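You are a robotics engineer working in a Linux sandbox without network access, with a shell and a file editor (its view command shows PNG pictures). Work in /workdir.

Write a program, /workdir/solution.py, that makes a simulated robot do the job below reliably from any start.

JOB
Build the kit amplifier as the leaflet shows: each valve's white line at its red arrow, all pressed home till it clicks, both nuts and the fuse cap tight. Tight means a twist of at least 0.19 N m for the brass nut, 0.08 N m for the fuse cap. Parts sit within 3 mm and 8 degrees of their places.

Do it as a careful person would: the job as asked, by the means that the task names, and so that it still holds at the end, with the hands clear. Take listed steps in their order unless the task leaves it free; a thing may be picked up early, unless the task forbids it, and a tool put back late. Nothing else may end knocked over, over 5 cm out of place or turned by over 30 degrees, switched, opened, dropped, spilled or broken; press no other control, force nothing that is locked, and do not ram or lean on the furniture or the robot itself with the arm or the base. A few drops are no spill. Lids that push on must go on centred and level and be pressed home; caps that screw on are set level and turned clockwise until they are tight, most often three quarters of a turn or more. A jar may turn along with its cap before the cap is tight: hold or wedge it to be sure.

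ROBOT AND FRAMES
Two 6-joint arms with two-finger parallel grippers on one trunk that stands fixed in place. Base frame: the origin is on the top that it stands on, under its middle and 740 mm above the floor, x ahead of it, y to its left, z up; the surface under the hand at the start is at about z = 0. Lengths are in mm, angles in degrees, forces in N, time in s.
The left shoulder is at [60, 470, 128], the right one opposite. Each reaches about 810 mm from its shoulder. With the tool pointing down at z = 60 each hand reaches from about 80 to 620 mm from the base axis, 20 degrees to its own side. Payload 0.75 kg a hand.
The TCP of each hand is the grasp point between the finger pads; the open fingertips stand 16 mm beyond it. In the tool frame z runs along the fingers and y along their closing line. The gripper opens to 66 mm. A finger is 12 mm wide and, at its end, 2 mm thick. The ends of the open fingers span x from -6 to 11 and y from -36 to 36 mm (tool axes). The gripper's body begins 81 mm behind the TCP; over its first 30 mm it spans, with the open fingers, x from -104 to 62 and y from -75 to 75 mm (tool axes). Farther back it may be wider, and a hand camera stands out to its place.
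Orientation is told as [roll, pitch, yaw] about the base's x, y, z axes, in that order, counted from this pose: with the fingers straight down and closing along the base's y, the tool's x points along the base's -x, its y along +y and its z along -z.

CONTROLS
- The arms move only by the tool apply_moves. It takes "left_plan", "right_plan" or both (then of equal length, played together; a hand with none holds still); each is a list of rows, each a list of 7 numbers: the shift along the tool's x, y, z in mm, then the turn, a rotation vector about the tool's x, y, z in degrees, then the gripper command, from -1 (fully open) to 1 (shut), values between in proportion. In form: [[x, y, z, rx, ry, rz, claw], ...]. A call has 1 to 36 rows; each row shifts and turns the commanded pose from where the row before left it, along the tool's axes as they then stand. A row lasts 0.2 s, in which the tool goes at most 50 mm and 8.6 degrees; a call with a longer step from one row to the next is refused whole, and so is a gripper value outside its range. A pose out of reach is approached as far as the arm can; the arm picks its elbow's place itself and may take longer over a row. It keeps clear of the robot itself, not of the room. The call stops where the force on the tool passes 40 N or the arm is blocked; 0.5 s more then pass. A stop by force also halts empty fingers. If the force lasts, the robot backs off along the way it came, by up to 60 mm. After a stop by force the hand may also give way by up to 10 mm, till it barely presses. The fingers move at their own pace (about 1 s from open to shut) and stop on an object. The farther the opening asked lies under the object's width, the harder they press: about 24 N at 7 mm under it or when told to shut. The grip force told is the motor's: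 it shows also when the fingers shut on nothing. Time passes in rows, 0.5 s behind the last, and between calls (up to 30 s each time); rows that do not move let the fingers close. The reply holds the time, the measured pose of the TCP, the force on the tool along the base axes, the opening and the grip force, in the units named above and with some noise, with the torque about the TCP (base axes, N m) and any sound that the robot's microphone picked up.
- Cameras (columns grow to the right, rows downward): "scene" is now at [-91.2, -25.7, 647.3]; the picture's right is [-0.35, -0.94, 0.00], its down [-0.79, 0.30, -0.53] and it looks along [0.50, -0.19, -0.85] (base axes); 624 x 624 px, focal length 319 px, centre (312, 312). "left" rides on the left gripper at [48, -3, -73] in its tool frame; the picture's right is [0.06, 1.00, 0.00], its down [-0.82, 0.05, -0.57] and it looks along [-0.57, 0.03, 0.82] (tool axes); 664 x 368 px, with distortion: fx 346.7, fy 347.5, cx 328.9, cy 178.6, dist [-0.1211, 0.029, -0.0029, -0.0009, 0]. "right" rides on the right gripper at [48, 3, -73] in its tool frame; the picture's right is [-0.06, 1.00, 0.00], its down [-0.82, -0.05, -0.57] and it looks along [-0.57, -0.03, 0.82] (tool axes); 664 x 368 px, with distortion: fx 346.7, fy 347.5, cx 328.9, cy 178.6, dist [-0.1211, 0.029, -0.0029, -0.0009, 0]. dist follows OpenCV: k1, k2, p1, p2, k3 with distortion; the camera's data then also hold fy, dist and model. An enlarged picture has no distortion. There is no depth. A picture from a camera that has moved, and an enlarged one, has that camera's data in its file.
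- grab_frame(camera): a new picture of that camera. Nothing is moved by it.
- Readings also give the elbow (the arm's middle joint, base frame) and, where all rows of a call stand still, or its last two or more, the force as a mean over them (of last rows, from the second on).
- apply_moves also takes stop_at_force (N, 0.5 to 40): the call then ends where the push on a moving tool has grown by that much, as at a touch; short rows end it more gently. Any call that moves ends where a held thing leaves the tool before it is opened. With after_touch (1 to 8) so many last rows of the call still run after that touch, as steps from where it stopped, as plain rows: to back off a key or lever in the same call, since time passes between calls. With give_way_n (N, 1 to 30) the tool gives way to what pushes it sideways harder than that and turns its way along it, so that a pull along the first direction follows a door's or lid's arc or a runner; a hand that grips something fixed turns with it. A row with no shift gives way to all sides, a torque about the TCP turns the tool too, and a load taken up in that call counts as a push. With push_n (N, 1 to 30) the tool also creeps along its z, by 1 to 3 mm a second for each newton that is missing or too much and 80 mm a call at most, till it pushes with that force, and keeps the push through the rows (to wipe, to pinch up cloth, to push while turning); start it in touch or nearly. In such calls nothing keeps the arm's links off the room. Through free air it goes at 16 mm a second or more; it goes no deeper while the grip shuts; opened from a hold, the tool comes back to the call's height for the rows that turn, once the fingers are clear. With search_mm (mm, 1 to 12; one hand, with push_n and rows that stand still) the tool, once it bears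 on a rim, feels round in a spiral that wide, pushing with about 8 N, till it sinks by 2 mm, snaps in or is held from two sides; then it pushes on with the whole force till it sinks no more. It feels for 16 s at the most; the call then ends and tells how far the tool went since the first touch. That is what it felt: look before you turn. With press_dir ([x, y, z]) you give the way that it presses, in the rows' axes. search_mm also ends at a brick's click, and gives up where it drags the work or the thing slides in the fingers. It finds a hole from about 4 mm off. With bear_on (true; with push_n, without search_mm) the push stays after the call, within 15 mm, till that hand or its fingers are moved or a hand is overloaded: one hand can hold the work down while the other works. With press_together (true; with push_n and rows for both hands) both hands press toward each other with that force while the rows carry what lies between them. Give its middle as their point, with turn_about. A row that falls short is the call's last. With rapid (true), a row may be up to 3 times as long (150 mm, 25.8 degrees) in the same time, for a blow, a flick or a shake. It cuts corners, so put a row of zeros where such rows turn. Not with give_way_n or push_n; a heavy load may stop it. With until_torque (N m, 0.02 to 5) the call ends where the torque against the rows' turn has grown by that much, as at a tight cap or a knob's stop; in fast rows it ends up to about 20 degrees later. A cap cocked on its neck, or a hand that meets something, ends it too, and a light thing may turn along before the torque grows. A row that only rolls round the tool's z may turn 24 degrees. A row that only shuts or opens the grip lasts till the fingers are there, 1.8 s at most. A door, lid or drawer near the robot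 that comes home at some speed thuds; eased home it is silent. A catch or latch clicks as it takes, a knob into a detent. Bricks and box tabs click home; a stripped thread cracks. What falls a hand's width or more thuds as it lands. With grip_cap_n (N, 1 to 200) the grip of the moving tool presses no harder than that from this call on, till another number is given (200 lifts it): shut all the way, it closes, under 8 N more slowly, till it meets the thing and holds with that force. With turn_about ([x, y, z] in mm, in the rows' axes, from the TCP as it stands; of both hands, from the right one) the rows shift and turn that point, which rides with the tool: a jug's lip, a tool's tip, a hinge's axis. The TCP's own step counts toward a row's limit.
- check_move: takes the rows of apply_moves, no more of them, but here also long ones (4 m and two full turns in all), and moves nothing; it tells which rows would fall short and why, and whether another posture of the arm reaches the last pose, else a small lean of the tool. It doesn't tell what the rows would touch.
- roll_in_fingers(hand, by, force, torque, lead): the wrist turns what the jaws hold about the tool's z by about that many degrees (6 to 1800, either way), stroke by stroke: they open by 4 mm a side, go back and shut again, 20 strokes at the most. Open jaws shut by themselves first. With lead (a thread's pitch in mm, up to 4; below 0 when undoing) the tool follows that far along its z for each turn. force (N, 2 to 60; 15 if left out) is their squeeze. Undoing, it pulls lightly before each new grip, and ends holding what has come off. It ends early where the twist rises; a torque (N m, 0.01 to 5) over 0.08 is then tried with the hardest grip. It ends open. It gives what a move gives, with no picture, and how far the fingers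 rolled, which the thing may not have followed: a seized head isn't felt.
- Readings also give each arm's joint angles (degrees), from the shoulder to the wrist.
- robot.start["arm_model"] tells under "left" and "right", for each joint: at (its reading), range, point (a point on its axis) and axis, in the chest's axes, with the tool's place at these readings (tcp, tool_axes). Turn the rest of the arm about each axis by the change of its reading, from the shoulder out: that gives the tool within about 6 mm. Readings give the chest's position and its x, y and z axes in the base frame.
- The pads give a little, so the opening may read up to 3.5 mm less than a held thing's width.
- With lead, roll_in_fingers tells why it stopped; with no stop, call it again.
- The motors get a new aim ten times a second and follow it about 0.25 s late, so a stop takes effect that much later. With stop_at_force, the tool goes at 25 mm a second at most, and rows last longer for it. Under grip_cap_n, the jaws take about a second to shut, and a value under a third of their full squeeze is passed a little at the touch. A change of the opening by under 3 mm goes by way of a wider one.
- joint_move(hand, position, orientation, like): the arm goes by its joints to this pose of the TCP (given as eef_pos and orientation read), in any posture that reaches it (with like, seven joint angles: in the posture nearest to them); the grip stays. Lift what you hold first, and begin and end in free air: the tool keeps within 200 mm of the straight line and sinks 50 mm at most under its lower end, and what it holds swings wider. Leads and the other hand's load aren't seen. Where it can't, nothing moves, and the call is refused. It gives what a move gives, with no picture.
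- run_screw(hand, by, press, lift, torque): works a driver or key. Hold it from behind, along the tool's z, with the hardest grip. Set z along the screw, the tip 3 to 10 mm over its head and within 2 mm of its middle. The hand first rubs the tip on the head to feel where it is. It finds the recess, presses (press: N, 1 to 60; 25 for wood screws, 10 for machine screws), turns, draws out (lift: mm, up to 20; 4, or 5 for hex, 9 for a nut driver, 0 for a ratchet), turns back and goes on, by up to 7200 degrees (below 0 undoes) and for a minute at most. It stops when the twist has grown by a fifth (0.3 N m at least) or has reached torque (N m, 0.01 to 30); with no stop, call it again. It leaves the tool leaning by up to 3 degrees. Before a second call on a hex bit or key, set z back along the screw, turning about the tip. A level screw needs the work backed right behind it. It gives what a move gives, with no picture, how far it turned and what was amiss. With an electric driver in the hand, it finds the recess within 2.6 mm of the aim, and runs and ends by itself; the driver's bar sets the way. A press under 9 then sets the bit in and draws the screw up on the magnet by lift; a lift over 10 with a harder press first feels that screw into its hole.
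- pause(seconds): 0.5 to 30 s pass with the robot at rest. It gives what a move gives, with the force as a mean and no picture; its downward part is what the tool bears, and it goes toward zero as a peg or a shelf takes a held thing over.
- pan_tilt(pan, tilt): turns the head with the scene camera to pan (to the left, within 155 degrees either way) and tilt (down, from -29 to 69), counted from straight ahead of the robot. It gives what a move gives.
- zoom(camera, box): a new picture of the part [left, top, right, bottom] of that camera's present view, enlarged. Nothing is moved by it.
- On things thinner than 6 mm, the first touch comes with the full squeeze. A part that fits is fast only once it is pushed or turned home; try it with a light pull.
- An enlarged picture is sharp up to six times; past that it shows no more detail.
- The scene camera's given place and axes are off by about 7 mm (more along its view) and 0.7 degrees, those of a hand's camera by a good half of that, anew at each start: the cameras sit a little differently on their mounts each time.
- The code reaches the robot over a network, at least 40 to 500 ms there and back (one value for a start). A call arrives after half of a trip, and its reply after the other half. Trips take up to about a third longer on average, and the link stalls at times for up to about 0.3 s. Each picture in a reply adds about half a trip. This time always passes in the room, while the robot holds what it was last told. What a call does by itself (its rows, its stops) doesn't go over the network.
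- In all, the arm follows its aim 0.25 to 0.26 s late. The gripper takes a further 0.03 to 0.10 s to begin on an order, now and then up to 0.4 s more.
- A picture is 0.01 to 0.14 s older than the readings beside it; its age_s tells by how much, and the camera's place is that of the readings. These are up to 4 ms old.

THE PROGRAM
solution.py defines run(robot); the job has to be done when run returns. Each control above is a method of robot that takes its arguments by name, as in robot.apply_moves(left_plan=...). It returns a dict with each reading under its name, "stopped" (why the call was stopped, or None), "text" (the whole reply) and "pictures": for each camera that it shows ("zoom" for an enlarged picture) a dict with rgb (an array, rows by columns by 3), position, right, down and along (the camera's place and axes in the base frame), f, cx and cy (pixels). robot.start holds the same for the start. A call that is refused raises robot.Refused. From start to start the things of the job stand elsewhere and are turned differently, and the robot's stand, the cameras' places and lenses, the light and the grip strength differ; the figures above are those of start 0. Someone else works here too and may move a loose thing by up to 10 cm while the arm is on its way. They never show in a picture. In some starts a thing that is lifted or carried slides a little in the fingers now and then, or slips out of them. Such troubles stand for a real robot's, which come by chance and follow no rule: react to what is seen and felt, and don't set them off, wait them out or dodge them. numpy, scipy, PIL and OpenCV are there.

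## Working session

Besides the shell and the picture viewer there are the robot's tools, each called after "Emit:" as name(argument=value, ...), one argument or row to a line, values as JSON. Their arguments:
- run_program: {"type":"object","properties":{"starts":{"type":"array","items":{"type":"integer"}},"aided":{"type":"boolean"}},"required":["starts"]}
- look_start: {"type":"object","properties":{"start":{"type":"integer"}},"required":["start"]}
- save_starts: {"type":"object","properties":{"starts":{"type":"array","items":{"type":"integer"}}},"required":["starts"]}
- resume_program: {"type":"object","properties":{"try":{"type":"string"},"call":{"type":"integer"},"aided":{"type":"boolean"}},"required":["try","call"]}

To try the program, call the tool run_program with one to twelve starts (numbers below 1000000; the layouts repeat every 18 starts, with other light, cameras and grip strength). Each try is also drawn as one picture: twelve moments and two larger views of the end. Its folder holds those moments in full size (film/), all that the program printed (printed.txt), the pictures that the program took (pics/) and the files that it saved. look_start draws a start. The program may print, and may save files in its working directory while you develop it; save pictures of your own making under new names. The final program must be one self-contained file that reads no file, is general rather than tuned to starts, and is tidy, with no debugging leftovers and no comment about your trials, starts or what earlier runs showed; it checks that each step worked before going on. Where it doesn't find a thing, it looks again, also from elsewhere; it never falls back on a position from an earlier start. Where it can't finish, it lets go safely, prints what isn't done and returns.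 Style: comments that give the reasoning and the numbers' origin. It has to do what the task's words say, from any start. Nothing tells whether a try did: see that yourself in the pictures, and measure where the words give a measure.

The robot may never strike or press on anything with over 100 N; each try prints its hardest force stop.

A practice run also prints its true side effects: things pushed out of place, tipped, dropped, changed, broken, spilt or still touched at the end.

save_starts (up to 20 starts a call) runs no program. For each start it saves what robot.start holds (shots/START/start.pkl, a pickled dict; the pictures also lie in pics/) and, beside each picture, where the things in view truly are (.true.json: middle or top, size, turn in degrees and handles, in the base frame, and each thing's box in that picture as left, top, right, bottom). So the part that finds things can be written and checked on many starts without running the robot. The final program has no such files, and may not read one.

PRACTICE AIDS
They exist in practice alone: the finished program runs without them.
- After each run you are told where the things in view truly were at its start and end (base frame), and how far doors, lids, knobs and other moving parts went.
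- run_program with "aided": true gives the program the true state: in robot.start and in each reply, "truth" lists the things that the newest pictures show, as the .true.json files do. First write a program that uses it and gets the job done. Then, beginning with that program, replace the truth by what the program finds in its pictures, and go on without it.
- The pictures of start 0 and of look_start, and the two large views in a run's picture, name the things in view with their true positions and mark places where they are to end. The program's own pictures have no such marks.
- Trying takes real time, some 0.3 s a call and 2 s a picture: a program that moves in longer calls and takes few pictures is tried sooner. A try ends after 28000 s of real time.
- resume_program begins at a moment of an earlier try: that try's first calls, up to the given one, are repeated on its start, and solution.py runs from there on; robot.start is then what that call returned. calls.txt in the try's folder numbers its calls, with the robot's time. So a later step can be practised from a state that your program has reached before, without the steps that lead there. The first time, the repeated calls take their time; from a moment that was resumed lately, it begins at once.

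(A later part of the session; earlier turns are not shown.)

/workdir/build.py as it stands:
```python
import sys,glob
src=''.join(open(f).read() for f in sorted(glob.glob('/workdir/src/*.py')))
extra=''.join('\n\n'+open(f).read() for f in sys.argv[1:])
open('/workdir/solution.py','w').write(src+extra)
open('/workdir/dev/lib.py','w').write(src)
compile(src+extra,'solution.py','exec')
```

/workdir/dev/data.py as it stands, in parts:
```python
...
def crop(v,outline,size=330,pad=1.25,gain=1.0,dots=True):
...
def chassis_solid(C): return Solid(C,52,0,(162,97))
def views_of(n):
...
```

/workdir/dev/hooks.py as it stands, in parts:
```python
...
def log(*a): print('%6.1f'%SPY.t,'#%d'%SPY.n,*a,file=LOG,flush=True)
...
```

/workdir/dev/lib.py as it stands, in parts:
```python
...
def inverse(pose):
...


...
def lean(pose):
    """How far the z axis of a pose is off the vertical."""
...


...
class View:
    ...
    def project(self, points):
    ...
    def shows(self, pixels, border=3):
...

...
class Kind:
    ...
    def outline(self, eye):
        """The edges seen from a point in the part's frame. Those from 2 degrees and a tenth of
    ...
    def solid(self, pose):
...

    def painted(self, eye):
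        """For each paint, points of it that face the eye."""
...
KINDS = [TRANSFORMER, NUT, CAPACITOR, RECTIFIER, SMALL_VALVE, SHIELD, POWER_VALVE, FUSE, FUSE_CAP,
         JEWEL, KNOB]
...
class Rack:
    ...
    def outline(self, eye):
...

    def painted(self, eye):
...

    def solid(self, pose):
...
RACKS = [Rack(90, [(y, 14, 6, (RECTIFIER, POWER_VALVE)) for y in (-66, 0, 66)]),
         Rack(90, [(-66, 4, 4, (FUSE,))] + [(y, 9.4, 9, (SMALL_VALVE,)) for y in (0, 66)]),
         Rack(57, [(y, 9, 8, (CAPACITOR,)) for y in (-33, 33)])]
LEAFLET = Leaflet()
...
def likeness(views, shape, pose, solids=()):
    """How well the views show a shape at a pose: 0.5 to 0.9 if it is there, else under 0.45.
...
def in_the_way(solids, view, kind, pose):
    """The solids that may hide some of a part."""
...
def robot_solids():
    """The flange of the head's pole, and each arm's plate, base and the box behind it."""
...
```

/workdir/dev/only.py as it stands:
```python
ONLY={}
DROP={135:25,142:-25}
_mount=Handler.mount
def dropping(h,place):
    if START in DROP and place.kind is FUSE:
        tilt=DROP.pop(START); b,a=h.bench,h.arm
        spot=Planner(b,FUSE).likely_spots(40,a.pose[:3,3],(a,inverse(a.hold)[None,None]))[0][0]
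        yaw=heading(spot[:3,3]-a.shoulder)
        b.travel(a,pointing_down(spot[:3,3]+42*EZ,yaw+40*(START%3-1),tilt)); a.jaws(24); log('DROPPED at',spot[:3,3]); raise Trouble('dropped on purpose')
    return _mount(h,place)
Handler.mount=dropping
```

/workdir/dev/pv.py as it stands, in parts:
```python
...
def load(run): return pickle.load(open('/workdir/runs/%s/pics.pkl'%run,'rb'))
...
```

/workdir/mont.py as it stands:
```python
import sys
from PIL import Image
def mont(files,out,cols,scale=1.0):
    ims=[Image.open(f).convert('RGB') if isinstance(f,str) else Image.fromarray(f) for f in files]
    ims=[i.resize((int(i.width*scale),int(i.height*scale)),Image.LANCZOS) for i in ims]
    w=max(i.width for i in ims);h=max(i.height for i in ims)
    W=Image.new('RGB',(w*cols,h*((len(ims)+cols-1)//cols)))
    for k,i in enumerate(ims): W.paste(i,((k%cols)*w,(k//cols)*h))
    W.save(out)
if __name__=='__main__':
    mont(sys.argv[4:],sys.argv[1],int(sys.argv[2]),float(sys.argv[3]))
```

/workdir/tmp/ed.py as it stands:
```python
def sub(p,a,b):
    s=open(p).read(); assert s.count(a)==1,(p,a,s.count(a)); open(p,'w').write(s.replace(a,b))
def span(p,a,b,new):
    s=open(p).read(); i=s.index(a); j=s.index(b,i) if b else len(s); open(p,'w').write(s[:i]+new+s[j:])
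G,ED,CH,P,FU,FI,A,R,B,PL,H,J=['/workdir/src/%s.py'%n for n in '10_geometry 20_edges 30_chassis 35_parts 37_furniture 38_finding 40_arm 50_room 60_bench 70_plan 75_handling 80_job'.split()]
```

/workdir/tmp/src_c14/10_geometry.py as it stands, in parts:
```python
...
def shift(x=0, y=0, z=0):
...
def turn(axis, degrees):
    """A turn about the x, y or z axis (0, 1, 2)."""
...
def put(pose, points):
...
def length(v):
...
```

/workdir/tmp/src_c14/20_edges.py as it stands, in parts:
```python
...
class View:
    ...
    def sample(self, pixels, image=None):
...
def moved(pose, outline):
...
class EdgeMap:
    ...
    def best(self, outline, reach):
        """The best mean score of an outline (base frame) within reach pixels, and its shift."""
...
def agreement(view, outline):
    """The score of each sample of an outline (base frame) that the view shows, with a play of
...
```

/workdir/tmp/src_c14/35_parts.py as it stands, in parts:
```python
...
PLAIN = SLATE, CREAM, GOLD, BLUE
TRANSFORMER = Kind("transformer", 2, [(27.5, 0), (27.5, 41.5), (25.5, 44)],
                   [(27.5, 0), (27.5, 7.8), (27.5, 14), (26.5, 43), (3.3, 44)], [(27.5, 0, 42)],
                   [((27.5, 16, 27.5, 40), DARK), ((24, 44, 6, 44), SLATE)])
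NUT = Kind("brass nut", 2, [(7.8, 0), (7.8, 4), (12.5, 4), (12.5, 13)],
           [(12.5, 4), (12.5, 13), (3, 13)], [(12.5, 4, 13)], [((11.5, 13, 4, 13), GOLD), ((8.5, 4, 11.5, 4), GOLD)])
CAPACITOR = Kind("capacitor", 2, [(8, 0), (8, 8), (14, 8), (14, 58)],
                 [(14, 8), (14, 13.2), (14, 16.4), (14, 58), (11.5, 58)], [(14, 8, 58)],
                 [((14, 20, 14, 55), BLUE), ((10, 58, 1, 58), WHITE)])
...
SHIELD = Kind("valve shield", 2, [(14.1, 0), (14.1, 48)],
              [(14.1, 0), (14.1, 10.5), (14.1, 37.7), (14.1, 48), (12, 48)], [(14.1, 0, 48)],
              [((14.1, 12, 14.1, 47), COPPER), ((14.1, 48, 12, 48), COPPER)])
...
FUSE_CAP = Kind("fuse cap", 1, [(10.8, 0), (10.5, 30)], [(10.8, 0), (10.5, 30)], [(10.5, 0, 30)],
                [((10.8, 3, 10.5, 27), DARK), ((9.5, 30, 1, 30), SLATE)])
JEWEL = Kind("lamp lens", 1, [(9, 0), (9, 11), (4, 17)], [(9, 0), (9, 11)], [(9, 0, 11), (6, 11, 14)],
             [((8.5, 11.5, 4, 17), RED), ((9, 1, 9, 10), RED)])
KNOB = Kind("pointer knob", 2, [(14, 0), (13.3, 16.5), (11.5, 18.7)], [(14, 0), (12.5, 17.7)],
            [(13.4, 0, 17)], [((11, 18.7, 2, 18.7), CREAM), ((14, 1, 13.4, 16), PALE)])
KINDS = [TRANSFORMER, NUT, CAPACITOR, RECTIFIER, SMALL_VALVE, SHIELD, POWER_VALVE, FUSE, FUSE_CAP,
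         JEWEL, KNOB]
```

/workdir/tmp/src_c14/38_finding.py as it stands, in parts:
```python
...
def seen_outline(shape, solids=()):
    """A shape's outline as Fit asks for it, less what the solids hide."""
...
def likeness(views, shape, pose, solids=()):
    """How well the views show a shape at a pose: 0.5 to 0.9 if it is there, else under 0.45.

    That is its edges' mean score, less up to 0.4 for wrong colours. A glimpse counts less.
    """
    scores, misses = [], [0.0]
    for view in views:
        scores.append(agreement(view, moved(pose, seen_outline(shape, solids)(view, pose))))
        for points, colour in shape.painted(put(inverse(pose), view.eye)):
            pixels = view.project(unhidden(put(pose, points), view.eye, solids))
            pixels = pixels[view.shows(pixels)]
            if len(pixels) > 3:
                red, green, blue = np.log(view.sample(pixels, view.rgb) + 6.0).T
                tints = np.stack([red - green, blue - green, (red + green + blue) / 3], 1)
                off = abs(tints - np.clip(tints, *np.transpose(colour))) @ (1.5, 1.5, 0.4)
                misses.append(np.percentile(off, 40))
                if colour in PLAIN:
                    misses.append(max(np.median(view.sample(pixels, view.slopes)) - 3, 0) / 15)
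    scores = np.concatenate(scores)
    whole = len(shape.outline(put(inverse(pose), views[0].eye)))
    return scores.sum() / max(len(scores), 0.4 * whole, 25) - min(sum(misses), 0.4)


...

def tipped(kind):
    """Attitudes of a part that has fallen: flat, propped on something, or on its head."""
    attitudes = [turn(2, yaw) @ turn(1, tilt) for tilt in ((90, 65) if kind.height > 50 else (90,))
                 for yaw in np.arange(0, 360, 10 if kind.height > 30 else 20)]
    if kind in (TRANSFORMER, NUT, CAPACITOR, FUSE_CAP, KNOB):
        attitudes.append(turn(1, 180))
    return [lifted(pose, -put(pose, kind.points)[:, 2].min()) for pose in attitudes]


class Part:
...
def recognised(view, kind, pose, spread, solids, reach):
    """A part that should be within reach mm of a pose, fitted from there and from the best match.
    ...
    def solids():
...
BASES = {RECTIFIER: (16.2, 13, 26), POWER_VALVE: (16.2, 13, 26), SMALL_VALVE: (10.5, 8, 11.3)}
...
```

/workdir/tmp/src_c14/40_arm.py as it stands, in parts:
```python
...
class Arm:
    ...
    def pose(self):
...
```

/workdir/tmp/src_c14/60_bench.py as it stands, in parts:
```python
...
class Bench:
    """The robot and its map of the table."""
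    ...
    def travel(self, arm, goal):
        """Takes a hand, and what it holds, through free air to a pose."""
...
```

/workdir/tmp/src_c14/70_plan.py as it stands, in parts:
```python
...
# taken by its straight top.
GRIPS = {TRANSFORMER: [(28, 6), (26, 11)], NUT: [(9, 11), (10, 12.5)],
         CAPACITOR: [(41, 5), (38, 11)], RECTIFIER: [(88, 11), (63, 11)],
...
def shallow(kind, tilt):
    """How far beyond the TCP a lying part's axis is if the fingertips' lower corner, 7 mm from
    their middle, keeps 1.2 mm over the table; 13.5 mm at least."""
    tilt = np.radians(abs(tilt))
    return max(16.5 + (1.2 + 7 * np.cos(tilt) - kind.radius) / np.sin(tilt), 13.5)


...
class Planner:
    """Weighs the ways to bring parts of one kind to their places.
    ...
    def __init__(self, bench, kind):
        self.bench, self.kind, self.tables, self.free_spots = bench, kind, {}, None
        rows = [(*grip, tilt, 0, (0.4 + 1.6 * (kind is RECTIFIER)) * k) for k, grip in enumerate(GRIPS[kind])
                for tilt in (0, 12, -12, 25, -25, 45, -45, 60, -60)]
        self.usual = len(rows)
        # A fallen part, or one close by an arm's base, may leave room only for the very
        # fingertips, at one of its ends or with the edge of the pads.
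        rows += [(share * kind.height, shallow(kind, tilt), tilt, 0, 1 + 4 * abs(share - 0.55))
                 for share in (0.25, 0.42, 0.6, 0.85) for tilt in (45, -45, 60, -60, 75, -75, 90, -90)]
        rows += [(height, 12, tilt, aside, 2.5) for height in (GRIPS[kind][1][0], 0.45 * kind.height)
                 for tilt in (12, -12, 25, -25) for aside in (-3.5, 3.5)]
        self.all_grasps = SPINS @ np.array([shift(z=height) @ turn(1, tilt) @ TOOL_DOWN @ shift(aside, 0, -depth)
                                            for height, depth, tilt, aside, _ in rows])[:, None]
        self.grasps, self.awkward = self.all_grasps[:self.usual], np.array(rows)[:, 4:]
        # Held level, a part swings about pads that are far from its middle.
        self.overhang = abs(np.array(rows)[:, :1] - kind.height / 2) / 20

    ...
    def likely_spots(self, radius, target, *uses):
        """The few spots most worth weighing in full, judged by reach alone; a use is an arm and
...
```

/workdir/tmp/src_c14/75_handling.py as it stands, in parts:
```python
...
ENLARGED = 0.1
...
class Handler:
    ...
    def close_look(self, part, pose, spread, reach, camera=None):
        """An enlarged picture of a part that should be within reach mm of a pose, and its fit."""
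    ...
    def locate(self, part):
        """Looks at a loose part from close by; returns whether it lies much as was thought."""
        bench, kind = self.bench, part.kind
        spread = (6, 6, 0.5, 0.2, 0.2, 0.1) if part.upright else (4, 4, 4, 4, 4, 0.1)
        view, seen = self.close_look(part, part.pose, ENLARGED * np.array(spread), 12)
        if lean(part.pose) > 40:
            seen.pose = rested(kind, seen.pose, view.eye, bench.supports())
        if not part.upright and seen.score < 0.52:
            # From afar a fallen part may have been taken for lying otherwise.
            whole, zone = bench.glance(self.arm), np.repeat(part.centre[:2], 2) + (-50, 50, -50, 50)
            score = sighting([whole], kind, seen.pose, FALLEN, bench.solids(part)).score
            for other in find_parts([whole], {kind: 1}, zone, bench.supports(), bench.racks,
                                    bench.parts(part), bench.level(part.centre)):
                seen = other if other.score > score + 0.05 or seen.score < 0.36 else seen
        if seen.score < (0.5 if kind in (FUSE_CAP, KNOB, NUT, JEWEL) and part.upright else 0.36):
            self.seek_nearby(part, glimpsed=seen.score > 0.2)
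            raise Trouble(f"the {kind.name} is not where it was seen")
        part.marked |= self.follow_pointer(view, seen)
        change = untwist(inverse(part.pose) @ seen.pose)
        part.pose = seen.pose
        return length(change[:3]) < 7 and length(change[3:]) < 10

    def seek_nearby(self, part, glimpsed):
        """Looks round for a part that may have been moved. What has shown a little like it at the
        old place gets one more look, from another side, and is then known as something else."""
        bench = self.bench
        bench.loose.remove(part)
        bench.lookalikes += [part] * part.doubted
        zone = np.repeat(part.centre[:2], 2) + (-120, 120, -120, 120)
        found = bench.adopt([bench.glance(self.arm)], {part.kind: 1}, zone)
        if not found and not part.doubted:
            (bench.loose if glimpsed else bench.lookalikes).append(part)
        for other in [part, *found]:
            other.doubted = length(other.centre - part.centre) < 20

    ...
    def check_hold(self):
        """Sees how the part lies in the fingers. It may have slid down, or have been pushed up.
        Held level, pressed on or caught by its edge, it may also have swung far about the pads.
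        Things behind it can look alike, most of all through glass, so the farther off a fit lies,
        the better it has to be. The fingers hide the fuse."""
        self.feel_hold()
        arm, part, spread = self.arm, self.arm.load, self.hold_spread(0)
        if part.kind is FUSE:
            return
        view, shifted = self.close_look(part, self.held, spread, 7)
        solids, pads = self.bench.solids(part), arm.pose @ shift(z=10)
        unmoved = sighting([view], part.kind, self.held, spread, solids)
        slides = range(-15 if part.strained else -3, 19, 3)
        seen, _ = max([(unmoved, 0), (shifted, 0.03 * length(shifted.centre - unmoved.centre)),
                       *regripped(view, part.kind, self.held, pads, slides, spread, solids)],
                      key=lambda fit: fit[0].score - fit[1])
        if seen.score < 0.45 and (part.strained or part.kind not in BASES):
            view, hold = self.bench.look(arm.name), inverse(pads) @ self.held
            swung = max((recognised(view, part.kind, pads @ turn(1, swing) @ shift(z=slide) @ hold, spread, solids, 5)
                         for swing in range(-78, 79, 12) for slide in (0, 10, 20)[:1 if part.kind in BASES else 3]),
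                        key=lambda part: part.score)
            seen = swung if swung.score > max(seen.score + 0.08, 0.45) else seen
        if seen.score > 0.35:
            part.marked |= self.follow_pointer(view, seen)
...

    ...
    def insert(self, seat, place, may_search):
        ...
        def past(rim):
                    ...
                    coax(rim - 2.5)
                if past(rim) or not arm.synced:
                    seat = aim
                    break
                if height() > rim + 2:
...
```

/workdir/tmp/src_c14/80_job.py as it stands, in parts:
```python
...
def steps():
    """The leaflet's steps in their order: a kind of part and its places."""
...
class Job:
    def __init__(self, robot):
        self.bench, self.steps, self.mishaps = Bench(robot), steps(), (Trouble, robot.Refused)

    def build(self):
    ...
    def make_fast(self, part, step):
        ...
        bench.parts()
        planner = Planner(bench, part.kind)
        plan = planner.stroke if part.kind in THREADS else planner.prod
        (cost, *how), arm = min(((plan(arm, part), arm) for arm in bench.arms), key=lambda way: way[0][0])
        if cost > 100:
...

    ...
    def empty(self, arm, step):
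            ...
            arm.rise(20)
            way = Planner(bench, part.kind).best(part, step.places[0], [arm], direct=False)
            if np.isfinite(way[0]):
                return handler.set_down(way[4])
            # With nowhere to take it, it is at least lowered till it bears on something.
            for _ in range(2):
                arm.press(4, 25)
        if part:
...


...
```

View /workdir/tmp/v.png

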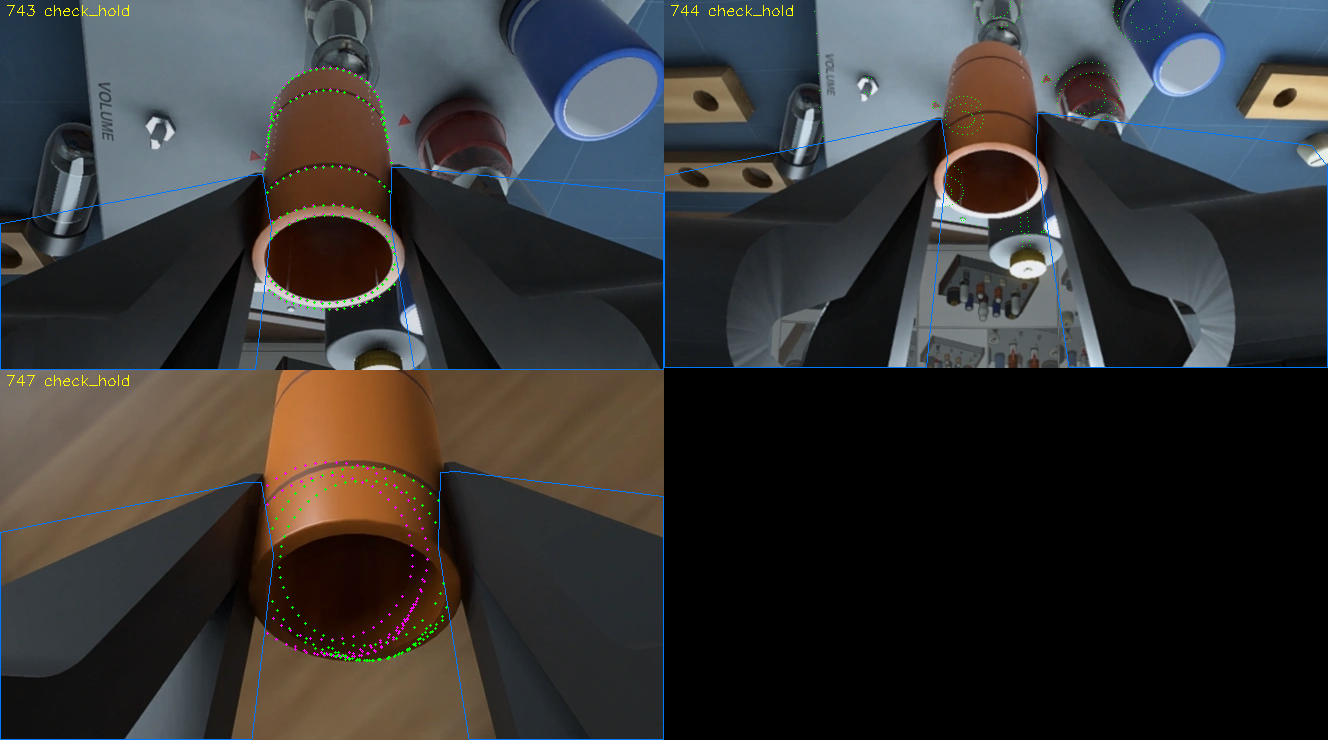

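```bash
cd /workdir/tmp && cat > e40.py <<'E'
from ed import *
# colours: one face of a colour is enough
sub(FI,'''    That is its edges' mean score, less up to 0.4 for wrong colours. A glimpse counts less.
    """
    scores, misses = [], [0.0]
    for view in views:
        scores.append(agreement(view, moved(pose, seen_outline(shape, solids)(view, pose))))
''','''    That is its edges' mean score, less up to 0.4 for wrong colours. A glimpse counts less. Of two
    faces of one colour the better counts, since the other may gleam or be seen through.
    """
    scores, penalty = [], 0.0
    for view in views:
        scores.append(agreement(view, moved(pose, seen_outline(shape, solids)(view, pose))))
        misses = {}
''')
sub(FI,'''                misses.append(np.percentile(off, 40))
                if colour in PLAIN:
                    misses.append(max(np.median(view.sample(pixels, view.slopes)) - 3, 0) / 15)
''','''                grain = max(np.median(view.sample(pixels, view.slopes)) - 3, 0) / 15 * (colour in PLAIN)
                misses[colour] = min(misses.get(colour, np.inf), np.percentile(off, 40) + grain)
        penalty += sum(misses.values())
''')
sub(FI,"min(sum(misses), 0.4)","min(penalty, 0.4)")
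# crash
sub(H,'''        bench.lookalikes += [part] * part.doubted
''','''        if part.doubted:
            bench.lookalikes.append(part)
''')
# locate
sub(H,'''        if seen.score < (0.5 if kind in (FUSE_CAP, KNOB, NUT, JEWEL) and part.upright else 0.36):
''','''        if part.upright and seen.score < 0.55 and kind in FLAT_TOPPED:
            other = recognised(view, kind, on_head(kind, part.pose), spread, bench.solids(part), 12)
            seen = other if other.score > max(seen.score + 0.1, 0.55) else seen
        # Other things look like a squat part: one that was doubtful from afar has to be clear now.
        if seen.score < (0.5 if kind.height <= 30 and part.upright and part.score < 0.65 else 0.36):
''')
sub(H,'''        spread = (6, 6, 0.5, 0.2, 0.2, 0.1) if part.upright else (4, 4, 4, 4, 4, 0.1)
        view, seen = self.close_look(part, part.pose, ENLARGED * np.array(spread), 12)
''','''        spread = ENLARGED * np.array((6, 6, 0.5, 0.2, 0.2, 0.1) if part.upright else (4, 4, 4, 4, 4, 0.1))
        view, seen = self.close_look(part, part.pose, spread, 12)
''')
sub(FI,'''def tipped(kind):''','''def on_head(kind, pose):
    return pose @ shift(z=kind.height) @ turn(1, 180)


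def tipped(kind):''')
sub(FI,'''    if kind in (TRANSFORMER, NUT, CAPACITOR, FUSE_CAP, KNOB):
        attitudes.append(turn(1, 180))
''','''    attitudes += [turn(1, 180)] * (kind in FLAT_TOPPED)
''')
sub(P,'''         JEWEL, KNOB]
''','''         JEWEL, KNOB]
FLAT_TOPPED = TRANSFORMER, NUT, CAPACITOR, FUSE_CAP, KNOB
''')
# hold
sub(H,'''        if seen.score < 0.45 and (part.strained or part.kind not in BASES):
''','''        # A large, opaque part scores 0.57 and more where it truly is.
        if seen.score < (0.55 if part.kind in (TRANSFORMER, CAPACITOR, SHIELD) else 0.45 * part.strained):
''')
sub(H,'''                if past(rim) or not arm.synced:
                    seat = aim
''','''                if length((self.held - aim)[:2, 3]) > 9:
                    # It slides off something, so it can't lie in the fingers as was thought.
                    return False
                if past(rim) or not arm.synced:
                    seat = aim
''')
# grips
sub(PL,"GRIPS = {TRANSFORMER: [(28, 6), (26, 11)],","GRIPS = {TRANSFORMER: [(21, 6), (23, 11)],")
sub(PL,"(1.2 + 7 * np.cos(tilt) - kind.radius)","(1.2 + 7 * abs(np.cos(tilt)) - kind.radius)")
sub(PL,'''        # fingertips, at one of its ends or with the edge of the pads.
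        rows += [(share * kind.height, shallow(kind, tilt), tilt, 0, 1 + 4 * abs(share - 0.55))
                 for share in (0.25, 0.42, 0.6, 0.85) for tilt in (45, -45, 60, -60, 75, -75, 90, -90)]
''','''        # fingertips, at one of its ends or with the edge of the pads. One that stands on its head
        # is taken at a slant, to be laid flat.
        rows += [(share * kind.height, shallow(kind, tilt), sign * tilt, 0, 1 + 4 * abs(share - 0.55))
                 for share in (0.25, 0.42, 0.6, 0.85) for sign in (1, -1)
                 for tilt in (45, 60, 75, 90, 135)[:4 + (kind in FLAT_TOPPED)]]
''')
# empty
sub(J,'''            # With nowhere to take it, it is at least lowered till it bears on something.
            for _ in range(2):
''','''            # With no good way, it is at least taken to a bare spot and lowered till it bears.
            for spot, _ in planner.likely_spots(part.kind.height, arm.pose[:3, 3])[:1]:
                lowest = put(handler.held, part.kind.points)[:, 2].min()
                with contextlib.suppress(Trouble):
                    bench.travel(arm, shift(*(spot - handler.held)[:2, 3], 20 - lowest) @ arm.pose)
            for _ in range(2):
''')
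sub(J,'''            way = Planner(bench, part.kind).best(part, step.places[0], [arm], direct=False)
''','''            planner = Planner(bench, part.kind)
            way = planner.best(part, step.places[0], [arm], direct=False)
''')
sub(J,'''        self.bench, self.steps, self.mishaps = Bench(robot), steps(), (Trouble, robot.Refused)
''','''        self.bench, self.steps = Bench(robot), steps()
        # A sum that fails, as a fit with nothing to go on does, is met like any other trouble.
        self.mishaps = Trouble, robot.Refused, ArithmeticError, LookupError, TypeError, ValueError
''')
E
python3 e40.py && cd .. && grep -n "self.grasps\[14:\]\|grasps\[:5\]" src/*.py; ls tmp/*.py dev/*.py | tr '\n' ' '; cat dev/data.py | head -40
```

```text
src/70_plan.py:221:        for spot, cost in self.likely_spots(kind.height / 2 + 8, arm.pose[:3, 3], (arm, self.grasps[:5])):
src/70_plan.py:225:                yield cost + down + self.table(arm, pose, self.grasps[14:], 25, arm.load)[0].min(), pose
src/70_plan.py:267:            for spot, cost in self.likely_spots(self.kind.radius, target, (arm, grasps), (taker, self.grasps[:5])):
dev/ba0.py dev/ba1.py dev/ba2.py dev/cam0.py dev/cj.py dev/data.py dev/e1.py dev/e2.py dev/e3.py dev/e4.py dev/e5.py dev/e6.py dev/e7.py dev/e_base.py dev/hooks.py dev/jm.py dev/jm2.py dev/kin0.py dev/kin1.py dev/lg.py dev/lib.py dev/only.py dev/pv.py dev/reg1.py dev/reg2.py dev/t1.py dev/v.py dev/x0.py tmp/60_keep.py tmp/c1.py tmp/c2.py tmp/c3.py tmp/cal1.py tmp/e1.py tmp/e2.py tmp/e40.py tmp/e41.py tmp/ed.py tmp/f1.py tmp/f2.py tmp/g1.py tmp/g2.py tmp/g3.py tmp/g4.py tmp/g5.py tmp/g6.py tmp/h1.py tmp/h2.py tmp/h3.py tmp/h4.py tmp/h5.py tmp/j1.py tmp/k.py tmp/k1.py tmp/k10.py tmp/k11.py tmp/k12.py tmp/k2.py tmp/k2b.py tmp/k3.py tmp/k4.py tmp/k5.py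 tmp/k6.py tmp/k7.py tmp/k8.py tmp/k9.py tmp/l1.py tmp/l2.py tmp/lint.py tmp/m.py tmp/m1.py tmp/n.py tmp/o.py tmp/p1.py tmp/p2.py tmp/p3.py tmp/prof.py tmp/q.py tmp/r.py tmp/r1.py tmp/r2.py tmp/r3.py tmp/s1.py tmp/s2.py tmp/st.py tmp/v2.py tmp/w1.py tmp/w2.py import os; os.environ['OPENBLAS_NUM_THREADS']='1'
import pickle, sys, glob, time, numpy as np
sys.path[:0]=['/workdir/dev','/workdir']
from lib import *
from mont import mont
np.set_printoptions(precision=1,suppress=True,linewidth=200)
def survey(n):
    f='/workdir/tmp/sv%d.pkl'%n
    if not os.path.exists(f):
        P=pickle.load(open(glob.glob('/workdir/runs/01[034]_start%d/pics.pkl'%n)[0],'rb'))
        T=[p for p in P if p['tag']=='tile']; pic=dict(T[0]['p']); pic['rgb']=np.vstack([np.hstack([t['p']['rgb'] for t in T[4*j:4*j+4]]) for j in range(2)])
        truth={}
        for p in P:
            for t in p['truth']: truth[t['name'],tuple(np.round(np.array(t['centre'])/1000,6))]=t
        U=[]
        for t in truth.values():
            if not any(u['name']==t['name'] and length(np.subtract(u['centre'],t['centre']))<5 for u in U): U.append(t)
        pickle.dump(dict(pic=pic,pose=T[0]['pose'],chassis=T[0]['chassis'],tool=T[0]['tool'],q=T[0]['q'],truth=U,other=[p for p in P if p['tag'] in('lying','lyingzoom','pan','overview')],cal=[p for p in P if p['tag'] is None]),open(f,'wb'))
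    return pickle.load(open(f,'rb'))
def mkview(pic,cam,pose):
    v=View(pic,cam); v.pose=pose; return v
def true_chassis(S):
    c=[t for t in S['truth'] if 'chassis' in t['name']][0]; return shift(*c['centre'][:2])@turn(2,c['yaw'])
KN={'output transformer':TRANSFORMER,'plug-in capacitor':CAPACITOR,**{k.name:k for k in KINDS}}
def draw(v,outline,img=None,col=(0,255,0),k=1,off=(0,0)):
    img=v.rgb.copy() if img is None else img
    px,_=in_picture(v,outline)
    for p in px[v.shows(px,0)]:
        q=((p+.5-off)*k-.5).round().astype(int)
        if 0<=q[0]<img.shape[1] and 0<=q[1]<img.shape[0]: cv2.circle(img,tuple(map(int,q)),1 if k>1 else 0,col,-1)
    return img
def crop(v,outline,size=330,pad=1.25,gain=1.0,dots=True):
    px,_=in_picture(v,outline); c=(px.min(0)+px.max(0))/2; h=(px.max(0)-px.min(0)).max()/2*pad+3; k=size/(2*h); off=c-h
    img=cv2.warpAffine(v.rgb,np.array([[k,0,(.5-off[0])*k-.5],[0,k,(.5-off[1])*k-.5]]),(size,size),flags=cv2.INTER_CUBIC)
    img=(255*(img/255.)**(1/gain)).astype(np.uint8)
    return draw(v,outline,img,k=k,off=off) if dots else img
def cover_fingers(v,p):
    pose,w=p['tool'][v.camera]
    for h in hand_pieces(w)[:2]: v.cover(put(pose,corners(h)))
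def robot_solids():
```

```bash
cd /workdir && python3 build.py dev/hooks.py dev/only.py && cat dev/lib.py | head; grep -l "find_parts\|map_parts" tmp/*.py dev/*.py; cat tmp/p1.py; cat tmp/st.py
```

```text
"""Builds the kit amplifier in the order of its leaflet."""
import contextlib
import copy
import functools
import itertools

import cv2
import numpy as np
from scipy.spatial.transform import Rotation

tmp/60_keep.py
tmp/c1.py
tmp/e1.py
tmp/f2.py
tmp/g5.py
tmp/k8.py
tmp/m1.py
tmp/p1.py
dev/lib.py
import sys; sys.path[:0]=['dev','tmp']
from data import *
np.set_printoptions(precision=0)
F=pickle.load(open('tmp/furn.pkl','rb'))
class R: start=pickle.load(open('shots/0/start.pkl','rb'))
Arm.permits=lambda a,*p: True
def mkbench(n):
    S,v,ov=views_of(n); b=Bench(R); b.calibration.free_chassis(S['chassis']); b.mosaic=v; b.overview=ov; b.racks=list(zip(RACKS,F[n]['R'])); b.leaflets=F[n]['L']
    b.loose=[Part(KINDS[k_],p,s) for k_,p,s in pickle.load(open('tmp/parts%d.pkl'%n,'rb'))]
    if n==29: [p for p in b.loose if p.kind is FUSE_CAP][0].pose=shift(135,-575)
    b.wall=min([table_end(ov)+4]+[p.centre[1]-75 for p in b.loose]); b.adopt=lambda *a: None; L=list(b.loose); b.map_parts(); b.loose=L
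    for a in b.arms: a.q=a.solve(b.home(a)); a.width=66
    return b
def goto(b,a,T):
    pts=[BODY_POINTS,finger_points(a.width)]+([put(a.hold,a.load.kind.points)] if a.load else [])
    try: a.q=route(a,T,b.obstacles(a.load),np.vstack(pts),b.wall)[-1]
    except Trouble as e: a.q=a.solve(T) if a.solve(T) is not None else a.q; return '!'+str(e)
    return ''
tl=lambda T: round(angle(T[:3,2],-EZ))
if __name__=='__main__':
  rng=np.random.default_rng(0)
  for n in map(int,sys.argv[1:]):
    b=mkbench(n); t0=time.time(); out=[]; relays=0
    for kind,places in [(s.kind,s.places) for s in steps()]:
        while places:
            pl=Planner(b,kind); parts=[p for p in b.loose if p.kind is kind]
            part,place,way=pl.choose(parts,places); places.remove(place); txt=''; tot=way[0]
            for hop in range(5):
                if np.isinf(way[0]): txt+=' STUCK'; break
                _,a,G,op,_=way; T=part.pose@G
                for o in b.arms:
                    if o is not a and length(o.pose[:3,3]-b.home(o)[:3,3])>60: txt+=goto(b,o,b.home(o))
                a.width=op; txt+=goto(b,a,backed(T,standoff(kind,G)))+' %s^%d/%d'%(a.name[0],tl(T),(op-girth(kind,G))/2)
                if kind in KEYED and not part.marked: y=turn(2,rng.uniform(0,360)); part.pose=part.pose@y; G=inverse(y)@G; part.marked=True
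                a.load,a.hold,a.width=part,inverse(G),girth(kind,G); a.q=a.reach(lifted(T,25)); pl=Planner(b,kind); way=pl.best(part,place,[a])
                if np.isinf(way[0]): txt+=' STUCK2'; a.load=None; break
                spot=way[4]
                if spot is None:
                    c=pl.at_place(a,place,(SPINS@G)[None],part)[0][0]; k=0 if kind in KEYED else c.argmin(); T=b.chassis@place.seat@SPINS[k]@G
                    txt+=goto(b,a,lifted(T,place.rims[0]+10))+' in %d c%.1f'%(tl(T),c[k]); a.load=None; a.q=a.reach(backed(T,standoff(kind,G))); break
                T=spot@G; txt+=goto(b,a,lifted(T,15))+' v%d@%d,%d'%(tl(T),*spot[:2,3]); part.pose=spot; part.laid_out=not part.upright; a.load=None; a.q=a.reach(backed(T,standoff(kind,G))); relays+=1
                way=Planner(b,kind).best(part,place,b.arms)
            b.loose.remove(part); part.seat=place.seat; b.mounted.append(part)
            if tot>7 or '!' in txt or 'STUCK' in txt or hop>1: out.append('%s %.0f:%s'%(kind.name,tot,txt))
    print(n,'%.0fs'%(time.time()-t0),'relays',relays,' | '.join(out),flush=True)
"""bench from a stateN.pkl"""
import sys; sys.path[:0]=['/workdir/dev','/workdir/tmp']
from p1 import *
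from pv import load,pview,render
def from_state(run,n):
    st=pickle.load(open('/workdir/runs/%s/state%d.pkl'%(run,n),'rb')); lay=int(run.split('start')[1])%18
    b=mkbench(18+lay); b.calibration.x=st['x']; b.calibration.anchor=st['anchor']; b.wall=st['wall']; b.racks=[(RACKS[i],p) for i,p in st['racks']]; b.leaflets=st['leaflets']
    b.loose,b.mounted,allp=[],[],[]
    for k,pose,m,marked in st['parts']:
        p=Part(KINDS[k],pose); p.marked=marked; allp.append(p)
        if m: p.seat=inverse(b.chassis)@pose; b.mounted.append(p)
        else: b.loose.append(p)
    for a,(q,w,hold,i) in zip(b.arms,st['arms']): a.q,a.width,a.hold,a.load=q,w,hold,None if i is None else allp[i]
    return b
```

```bash
cd /workdir && cat tmp/m1.py; echo ----; cat tmp/f2.py; echo ---; cat tmp/g5.py
```

```text
import sys,resource; sys.path[:0]=['/workdir/dev','/workdir/tmp']
from p1 import *
rss('import')
import tracemalloc; tracemalloc.start()
def pk(t): print(t,[x//2**20 for x in tracemalloc.get_traced_memory()]); tracemalloc.reset_peak()
S=survey(21); pk('data')
v=mkview(S['pic'],'scene',S['pose']); pk('view'); del v
b=mkbench(21); pk('bench')
for s in steps():
    Planner(b,s.kind).choose([p for p in b.loose if p.kind is s.kind],s.places); pk(s.kind.name)
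find_parts([b.mosaic],{k:k.count for k in KINDS},TABLE,b.supports(),b.racks,[]); pk('find')
rss('end')
----
import sys; sys.path[:0]=['dev','tmp']
from data import *
np.set_printoptions(precision=1)
F=pickle.load(open('tmp/furn.pkl','rb')); ims=[]; out={}
for n in map(int,sys.argv[1:]):
    S,v,ov=views_of(n); t0=time.time(); C=S['chassis']; T=C@inverse(true_chassis(S))
    racks=list(zip(RACKS,F[n]['R'])); sup=[k.solid(p) for k,p in racks]+[chassis_solid(C)]+[LEAFLET.solid(p) for p in F[n]['L']]+robot_solids()
    P=find_parts([v],{k:k.count for k in KINDS},(-60,640,-680,500),sup,racks,[]); out[n]=P
    tr=[t for t in S['truth'] if t['name'] in KN]; msg=[]; good=[]
    pr=[(t['centre'][:2],p.centre[:2]) for p in P for t in tr if KN[t['name']] is p.kind and t['tilt']<5 and length(put(T,t['centre'])-p.centre)<7]
    A,B=(np.array(pr)@(1,1j)).T; k=np.linalg.lstsq(np.c_[A,A*0+1],B,rcond=None)[0]; T=shift(k[1].real,k[1].imag)@turn(2,np.degrees(np.angle(k[0])))
    for p in P:
        c=[t for t in tr if KN[t['name']] is p.kind and length(put(T,t['centre'])-p.centre)<15]
        if not c and p.kind is JEWEL and not any(KN[t['name']] is JEWEL for t in tr) and p.score>.7: continue
        if not c: msg.append('FALSE %s %s %.2f lean %.0f'%(p.kind.name,p.centre,p.score,lean(p.pose))); continue
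        t=c[0]; tr.remove(t); e=p.centre-put(T,t['centre']); good.append(p.score)
        if length(e)>2 or t['tilt']>5 or lean(p.pose)>1 or p.score<.6: msg.append('%s e%s lean %.0f/%d %.2f'%(p.kind.name,e,lean(p.pose),t['tilt'],p.score))
    msg+=['MISS %s %s %d'%(t['name'],np.round(t['centre']),t['tilt']) for t in tr]
    print(n,len(P),'%.0fs'%(time.time()-t0),' | '.join(msg),flush=True)
    pickle.dump([(KINDS.index(p.kind),p.pose,p.score) for p in P],open('tmp/parts%d.pkl'%n,'wb'))
---
import sys; sys.path[:0]=['dev','tmp']
from data import *
np.set_printoptions(precision=1)
F=pickle.load(open('tmp/furn.pkl','rb')); LY=pickle.load(open('tmp/lying.pkl','rb')); ims=[]
for n in sorted({l[0] for l in LY}):
    S=survey(n); C=S['chassis']
    P=[Part(KINDS[k_],p,s) for k_,p,s in pickle.load(open('tmp/parts%d.pkl'%n,'rb'))]
    racks=list(zip(RACKS,F[n]['R'])); sup=[k_.solid(p) for k_,p in racks]+[chassis_solid(C)]+[LEAFLET.solid(p) for p in F[n]['L']]+robot_solids()
    for p in P:
        if p.upright: continue
        V=[]
        for q in S['other']:
            if q['tag']=='lying' and length(np.array(q['note']['centre'])-p.centre)<15 and q['note']['name']!='fuse':
                v=mkview(q['p'],q['cam'],q['pose']); cover_fingers(v,q); V.append(v); t=q['note']
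        t0=time.time(); x,y,_=p.centre; k=p.kind; others=[o for o in P if o is not p]; so=sup+[o.solid for o in others]
        q0=sighting(V,k,p.pose,FALLEN,so); q1=shaken(V,q0,so); t1=time.time()
        R=find_parts(V,{k:1},(x-40,x+40,y-40,y+40),sup,racks,others)
        print(n,k.name,len(V),t['tilt'],t['centre'][2],'|',' | '.join('%.2f %s %.0f/%.0f'%(q.score,q.centre-(x,y,0),lean(q.pose),wrap(heading(q.pose[:,2])-heading(p.pose[:,2]))) for q in [q0,q1]+R),'%.1f %.1f'%(t1-t0,time.time()-t1),flush=True)
        for v in V: ims.append(crop(v,moved(q1.pose,k.outline(put(inverse(q1.pose),v.eye))),240,1.3,1.2))
mont(ims,'tmp/a.png',6)
```

```bash
cd /workdir && mkdir -p tmp/parts_bak && cp tmp/parts[0-9]*.pkl tmp/parts_bak/ && (python3 tmp/f2.py 18 19 20 21 22 23 24 25 26 > tmp/o0.txt & python3 tmp/f2.py 27 28 29 30 31 32 33 34 35 > tmp/o1.txt; wait); cat tmp/o0.txt tmp/o1.txt | cut -c1-330; (python3 tmp/h5.py 0 > tmp/o0.txt & python3 tmp/h5.py 1 > tmp/o1.txt; wait); cat tmp/o0.txt tmp/o1.txt | sort | grep -v "start146"
```

```text
18 18 26s small valve e[ 0.9 -0.5  0.6] lean 59/63 0.56
19 18 26s rectifier valve e[-1.4 -0.9 -0.8] lean 89/87 0.59
20 18 44s fuse e[-0.5  0.5 -0. ] lean 0/0 0.59 | rectifier valve e[ 1.3 -1.5 -1.2] lean 82/82 0.62 | small valve e[-0.7 -0.4 -0.7] lean 89/90 0.55
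21 18 22s small valve e[ 0.9 -0.7  0.3] lean 91/90 0.58
22 18 27s pointer knob e[ 1.4  1.4 -0.6] lean 0/0 0.92 | rectifier valve e[-1.5 -0.3 -0.5] lean 89/87 0.54
23 18 43s small valve e[-0.3  1.5  1.4] lean 56/63 0.64 | small valve e[-0.7  0.3  1.8] lean 83/90 0.57 | power valve e[-0.  -0.1  0.3] lean 90/91 0.56
24 18 28s fuse e[-0.5  0.6 -0. ] lean 0/0 0.59 | FALSE small valve [ 262.9 -358.1   31.8] 0.44 lean 68 | MISS small valve [ 308. -379.   19.] 63
25 18 24s small valve e[ 0.3 -1.2 -1. ] lean 63/64 0.60
26 18 28s small valve e[-0.3  0.5 -0.5] lean 0/0 0.58 | fuse e[-0.2  0.3 -0. ] lean 0/0 0.54 | capacitor e[ 0.3  0.4 -0.2] lean 89/90 0.65 | valve shield e[ 0.6 -0.5 -0. ] lean 0/0 0.45
27 18 10s brass nut e[-0.3  0.2 -0.5] lean 0/0 0.56
28 18 7s 
29 17 29s small valve e[-0.   0.4 -0.5] lean 0/0 0.59 | small valve e[1.8 0.  0.1] lean 90/90 0.59 | MISS fuse cap [ 135. -575.   15.] 0
30 18 46s power valve e[ 0.4 -1.2 -0.5] lean 0/0 0.58 | power valve e[-0.3 -0.6  0.1] lean 91/91 0.65 | rectifier valve e[ 0.7 -1.8 -0.6] lean 87/87 0.60
31 18 6s pointer knob e[ 1.9  1.3 -0.6] lean 0/0 0.91
32 18 8s 
33 18 45s fuse e[ 0.  -0.2  0. ] lean 0/0 0.60 | rectifier valve e[-1.2 -0.9 -0.5] lean 89/87 0.54 | small valve e[ 0.6 -1.  -1.1] lean 90/90 0.54
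34 18 8s 
35 18 10s power valve e[ 2.2 -0.6 -0.5] lean 0/0 0.66 | small valve e[-0.1  0.   0.5] lean 0/0 0.59 | fuse e[ 0.2 -0.7  0. ] lean 0/0 0.59
capacitor 45 [0.68, 0.7, 0.7, 0.73]
capacitor 51 [0.4, 0.64, 0.67, 0.75]
start126 684 valve shield un 0.31 best 0.73 err 5.5 lean 1 true 0 next True
start127 74 transformer un 0.29 best 0.57 err 4.2 lean 1 true 0 next True
start139 100 transformer un 0.60 best 0.74 err 4.8 lean 1 true 13 next False
start139 541 capacitor un 0.40 best 0.40 err 2.8 lean 90 true 90 next False
start139 97 transformer un 0.69 best 0.69 err 5.6 lean 89 true 80 next False
start147 540 capacitor un 0.62 best 0.62 err 6.1 lean 92 true 91 next False
start149 747 valve shield un 0.36 best 0.36 err 23.9 lean 1 true 53 next False
start155 549 capacitor un 0.73 best 0.79 err 4.4 lean 1 true 0 next False
start161 67 transformer un 0.05 best 0.70 err 5.7 lean 8 true 22 next True
start73 747 valve shield un 0.48 best 0.57 err 8.9 lean 0 true 20 next False
start74 745 valve shield un 0.38 best 0.57 err 6.3 lean 1 true 17 next False
start78 72 transformer un 0.58 best 0.80 err 4.7 lean 1 true 2 next False
start80 522 capacitor un 0.81 best 0.81 err 5.5 lean 1 true 2 next False
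transformer 39 [0.57, 0.61, 0.68, 0.77]
transformer 40 [0.61, 0.69, 0.71, 0.76]
valve shield 30 [0.64, 0.67, 0.68, 0.72]
valve shield 37 [0.59, 0.62, 0.64, 0.71]
```

```bash
cd /workdir && cat build.py; python3 - <<'E'
import pickle,numpy as np
np.set_printoptions(precision=0,suppress=True)
for n in (24,26):
  for d in ('tmp/parts_bak','tmp'):
    print(n,d,[(k,p[:3,3],round(s,2)) for k,p,s in pickle.load(open('%s/parts%d.pkl'%(d,n),'rb')) if k in (4,5)])
E
grep -h "missing \[" runs/02[3456]_start{78,96,114,150,132,80,116,152,134}/log.txt 2>/dev/null | cut -c1-150 | head -20
```

```text
import sys,glob
src=''.join(open(f).read() for f in sorted(glob.glob('/workdir/src/*.py')))
extra=''.join('\n\n'+open(f).read() for f in sys.argv[1:])
open('/workdir/solution.py','w').write(src+extra)
open('/workdir/dev/lib.py','w').write(src)
compile(src+extra,'solution.py','exec')
24 tmp/parts_bak [(5, array([ 150., -372.,   -0.]), np.float64(0.9)), (5, array([  10., -132.,   -0.]), np.float64(0.84)), (4, array([ 265., -292.,    9.]), np.float64(0.63)), (4, array([ 288., -379.,    5.]), np.float64(0.52))]
24 tmp [(5, array([ 150., -372.,   -0.]), np.float64(0.9)), (5, array([  10., -132.,   -0.]), np.float64(0.84)), (4, array([ 265., -292.,    9.]), np.float64(0.63)), (4, array([ 280., -378.,   21.]), np.float64(0.44))]
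26 tmp/parts_bak [(5, array([ 269., -438.,   -0.]), np.float64(0.88)), (5, array([143., -30.,  -0.]), np.float64(0.85)), (4, array([ 313., -240.,    9.]), np.float64(0.61)), (4, array([ 367., -315.,   -0.]), np.float64(0.58))]
26 tmp [(5, array([ 269., -438.,   -0.]), np.float64(0.88)), (4, array([ 313., -240.,    9.]), np.float64(0.61)), (4, array([ 367., -315.,   -0.]), np.float64(0.58)), (5, array([143., -30.,  -0.]), np.float32(0.45))]
  58.0 #39    missing [] racks 3 leaflets 2 fallen ['small valve'] min score 0.55
 193.7 #99    missing [] racks 3 leaflets 2 fallen ['small valve'] min score 0.55
  58.9 #39    missing [] racks 3 leaflets 2 fallen ['small valve'] min score 0.56
  66.2 #39    missing ['small valve'] racks 3 leaflets 2 fallen [] min score 0.58
 132.7 #61    missing [] racks 3 leaflets 2 fallen ['fuse', 'small valve'] min score 0.49
 219.8 #88    missing [] racks 3 leaflets 2 fallen ['small valve', 'fuse'] min score 0.49
 292.8 #114    missing [] racks 3 leaflets 2 fallen ['small valve', 'fuse'] min score 0.49
 361.1 #142    missing [] racks 3 leaflets 2 fallen ['small valve', 'fuse'] min score 0.49
 429.9 #169    missing [] racks 3 leaflets 2 fallen ['small valve', 'fuse'] min score 0.49
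 501.1 #199    missing [] racks 3 leaflets 2 fallen ['small valve', 'fuse'] min score 0.49
 570.0 #226    missing [] racks 3 leaflets 2 fallen ['small valve', 'fuse'] min score 0.49
  62.7 #39    missing [] racks 3 leaflets 2 fallen ['capacitor'] min score 0.57
2119.5 #1182    missing [] racks 3 leaflets 2 fallen [] min score 0.85
  72.8 #39    missing [] racks 3 leaflets 2 fallen ['capacitor'] min score 0.58
 117.9 #53    missing [] racks 3 leaflets 2 fallen ['capacitor'] min score 0.58
 785.0 #485    missing [] racks 3 leaflets 2 fallen ['capacitor'] min score 0.58
1796.5 #1084    missing [] racks 3 leaflets 2 fallen [] min score 0.75
```

```bash
cd /workdir && cat tmp/src_c14/*.py > dev/lib.py && (python3 tmp/f2.py 24 > tmp/o0.txt & python3 tmp/f2.py 26 > tmp/o1.txt; wait); cat tmp/o0.txt tmp/o1.txt | cut -c1-330; python3 build.py dev/hooks.py dev/only.py; grep -n "def views_of" -A12 dev/data.py
```

```text
24 18 30s fuse e[-0.5  0.6 -0. ] lean 0/0 0.59 | FALSE small valve [ 262.9 -358.1   31.8] 0.44 lean 68 | MISS small valve [ 308. -379.   19.] 63
26 18 43s small valve e[-0.3  0.5 -0.5] lean 0/0 0.58 | fuse e[-0.2  0.3 -0. ] lean 0/0 0.54 | capacitor e[ 0.3  0.4 -0.2] lean 89/90 0.65 | valve shield e[ 0.6 -0.5 -0. ] lean 0/0 0.45
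45:def views_of(n):
46-    S=survey(n)
47-    if "fixed" not in S:
48-        v=mkview(S["pic"],"scene",S["pose"]); f=Fit([v],lambda v,p: chassis_outline(put(inverse(p),v.eye)),S["chassis"],(3,3,6,.3,.3,1),(4,3,2,2)); S["pose"]=S["chassis"]@inverse(f.pose)@S["pose"]; S["fixed"]=1; pickle.dump(S,open("/workdir/tmp/sv%d.pkl"%n,"wb"))
49-    S=survey(n); v=mkview(S['pic'],'scene',S['pose']); o=[p for p in S['other'] if p['tag']=='overview'][0]; ov=mkview(o['p'],'scene',S['pose'])
50-    for w in(v,ov):
51-        for pose,wd in S['tool'].values():
52-            for h in hand_pieces(wd): w.cover(put(pose,corners(h)))
53-    return S,v,ov
```

```bash
cd /workdir && cat > tmp/f3.py <<'E'
import sys; sys.path[:0]=['dev','tmp']
from data import *
import lib
np.set_printoptions(precision=2)
F=pickle.load(open('tmp/furn.pkl','rb')); ims=[]
for n,ki,idx in ((26,5,1),(24,4,1)):
    S,v,ov=views_of(n); C=S['chassis']
    racks=list(zip(RACKS,F[n]['R'])); sup=[k.solid(p) for k,p in racks]+[chassis_solid(C)]+[LEAFLET.solid(p) for p in F[n]['L']]+robot_solids()
    k=KINDS[ki]
    for d in ('tmp/parts_bak','tmp'):
        pose=[p for kk,p,s in pickle.load(open('%s/parts%d.pkl'%(d,n),'rb')) if kk==ki][idx]
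        e=agreement(v,moved(pose,seen_outline(k,sup)(v,pose))); out=[e.mean(),len(e),likeness([v],k,pose,in_the_way(sup,v,k,pose))]
        for points,colour in k.painted(put(inverse(pose),v.eye)):
            px=v.project(put(pose,points)); px=px[v.shows(px)]
            if len(px)>3:
                r,g,b=np.log(v.sample(px,v.rgb)+6.).T; t=np.stack([r-g,b-g,(r+g+b)/3],1)
                off=abs(t-np.clip(t,*np.transpose(colour)))@(1.5,1.5,.4); out+=[np.percentile(off,40),np.median(t,0)]
        print(n,d,pose[:3,3],lean(pose),out)
        ims.append(crop(v,moved(pose,k.outline(put(inverse(pose),v.eye))),330,1.6,1.2))
mont(ims,'tmp/v.png',4)
E
python3 tmp/f3.py
```

```text
26 tmp/parts_bak [143.39 -29.76  -0.  ] 0.00014218117794283284 [np.float32(0.85006404), 218, np.float32(0.45006403), np.float64(0.6981869613273886), array([ 0.3 , -0.22,  5.18])]
26 tmp [143.39 -29.76  -0.  ] 0.0001475176331655314 [np.float32(0.8501558), 218, np.float32(0.45015576), np.float64(0.6981869613273886), array([ 0.3 , -0.22,  5.18])]
24 tmp/parts_bak [ 287.97 -378.7     4.67] 56.441425979802254 [np.float32(0.45355165), 155, np.float64(0.45355165004730225), np.float64(0.0), array([0.  , 0.  , 3.55])]
24 tmp [ 280.26 -377.97   21.1 ] 67.90380495708054 [np.float32(0.33533606), 156, np.float64(0.3353360593318939), np.float64(0.0), array([ 0.04, -0.04,  3.79])]
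```

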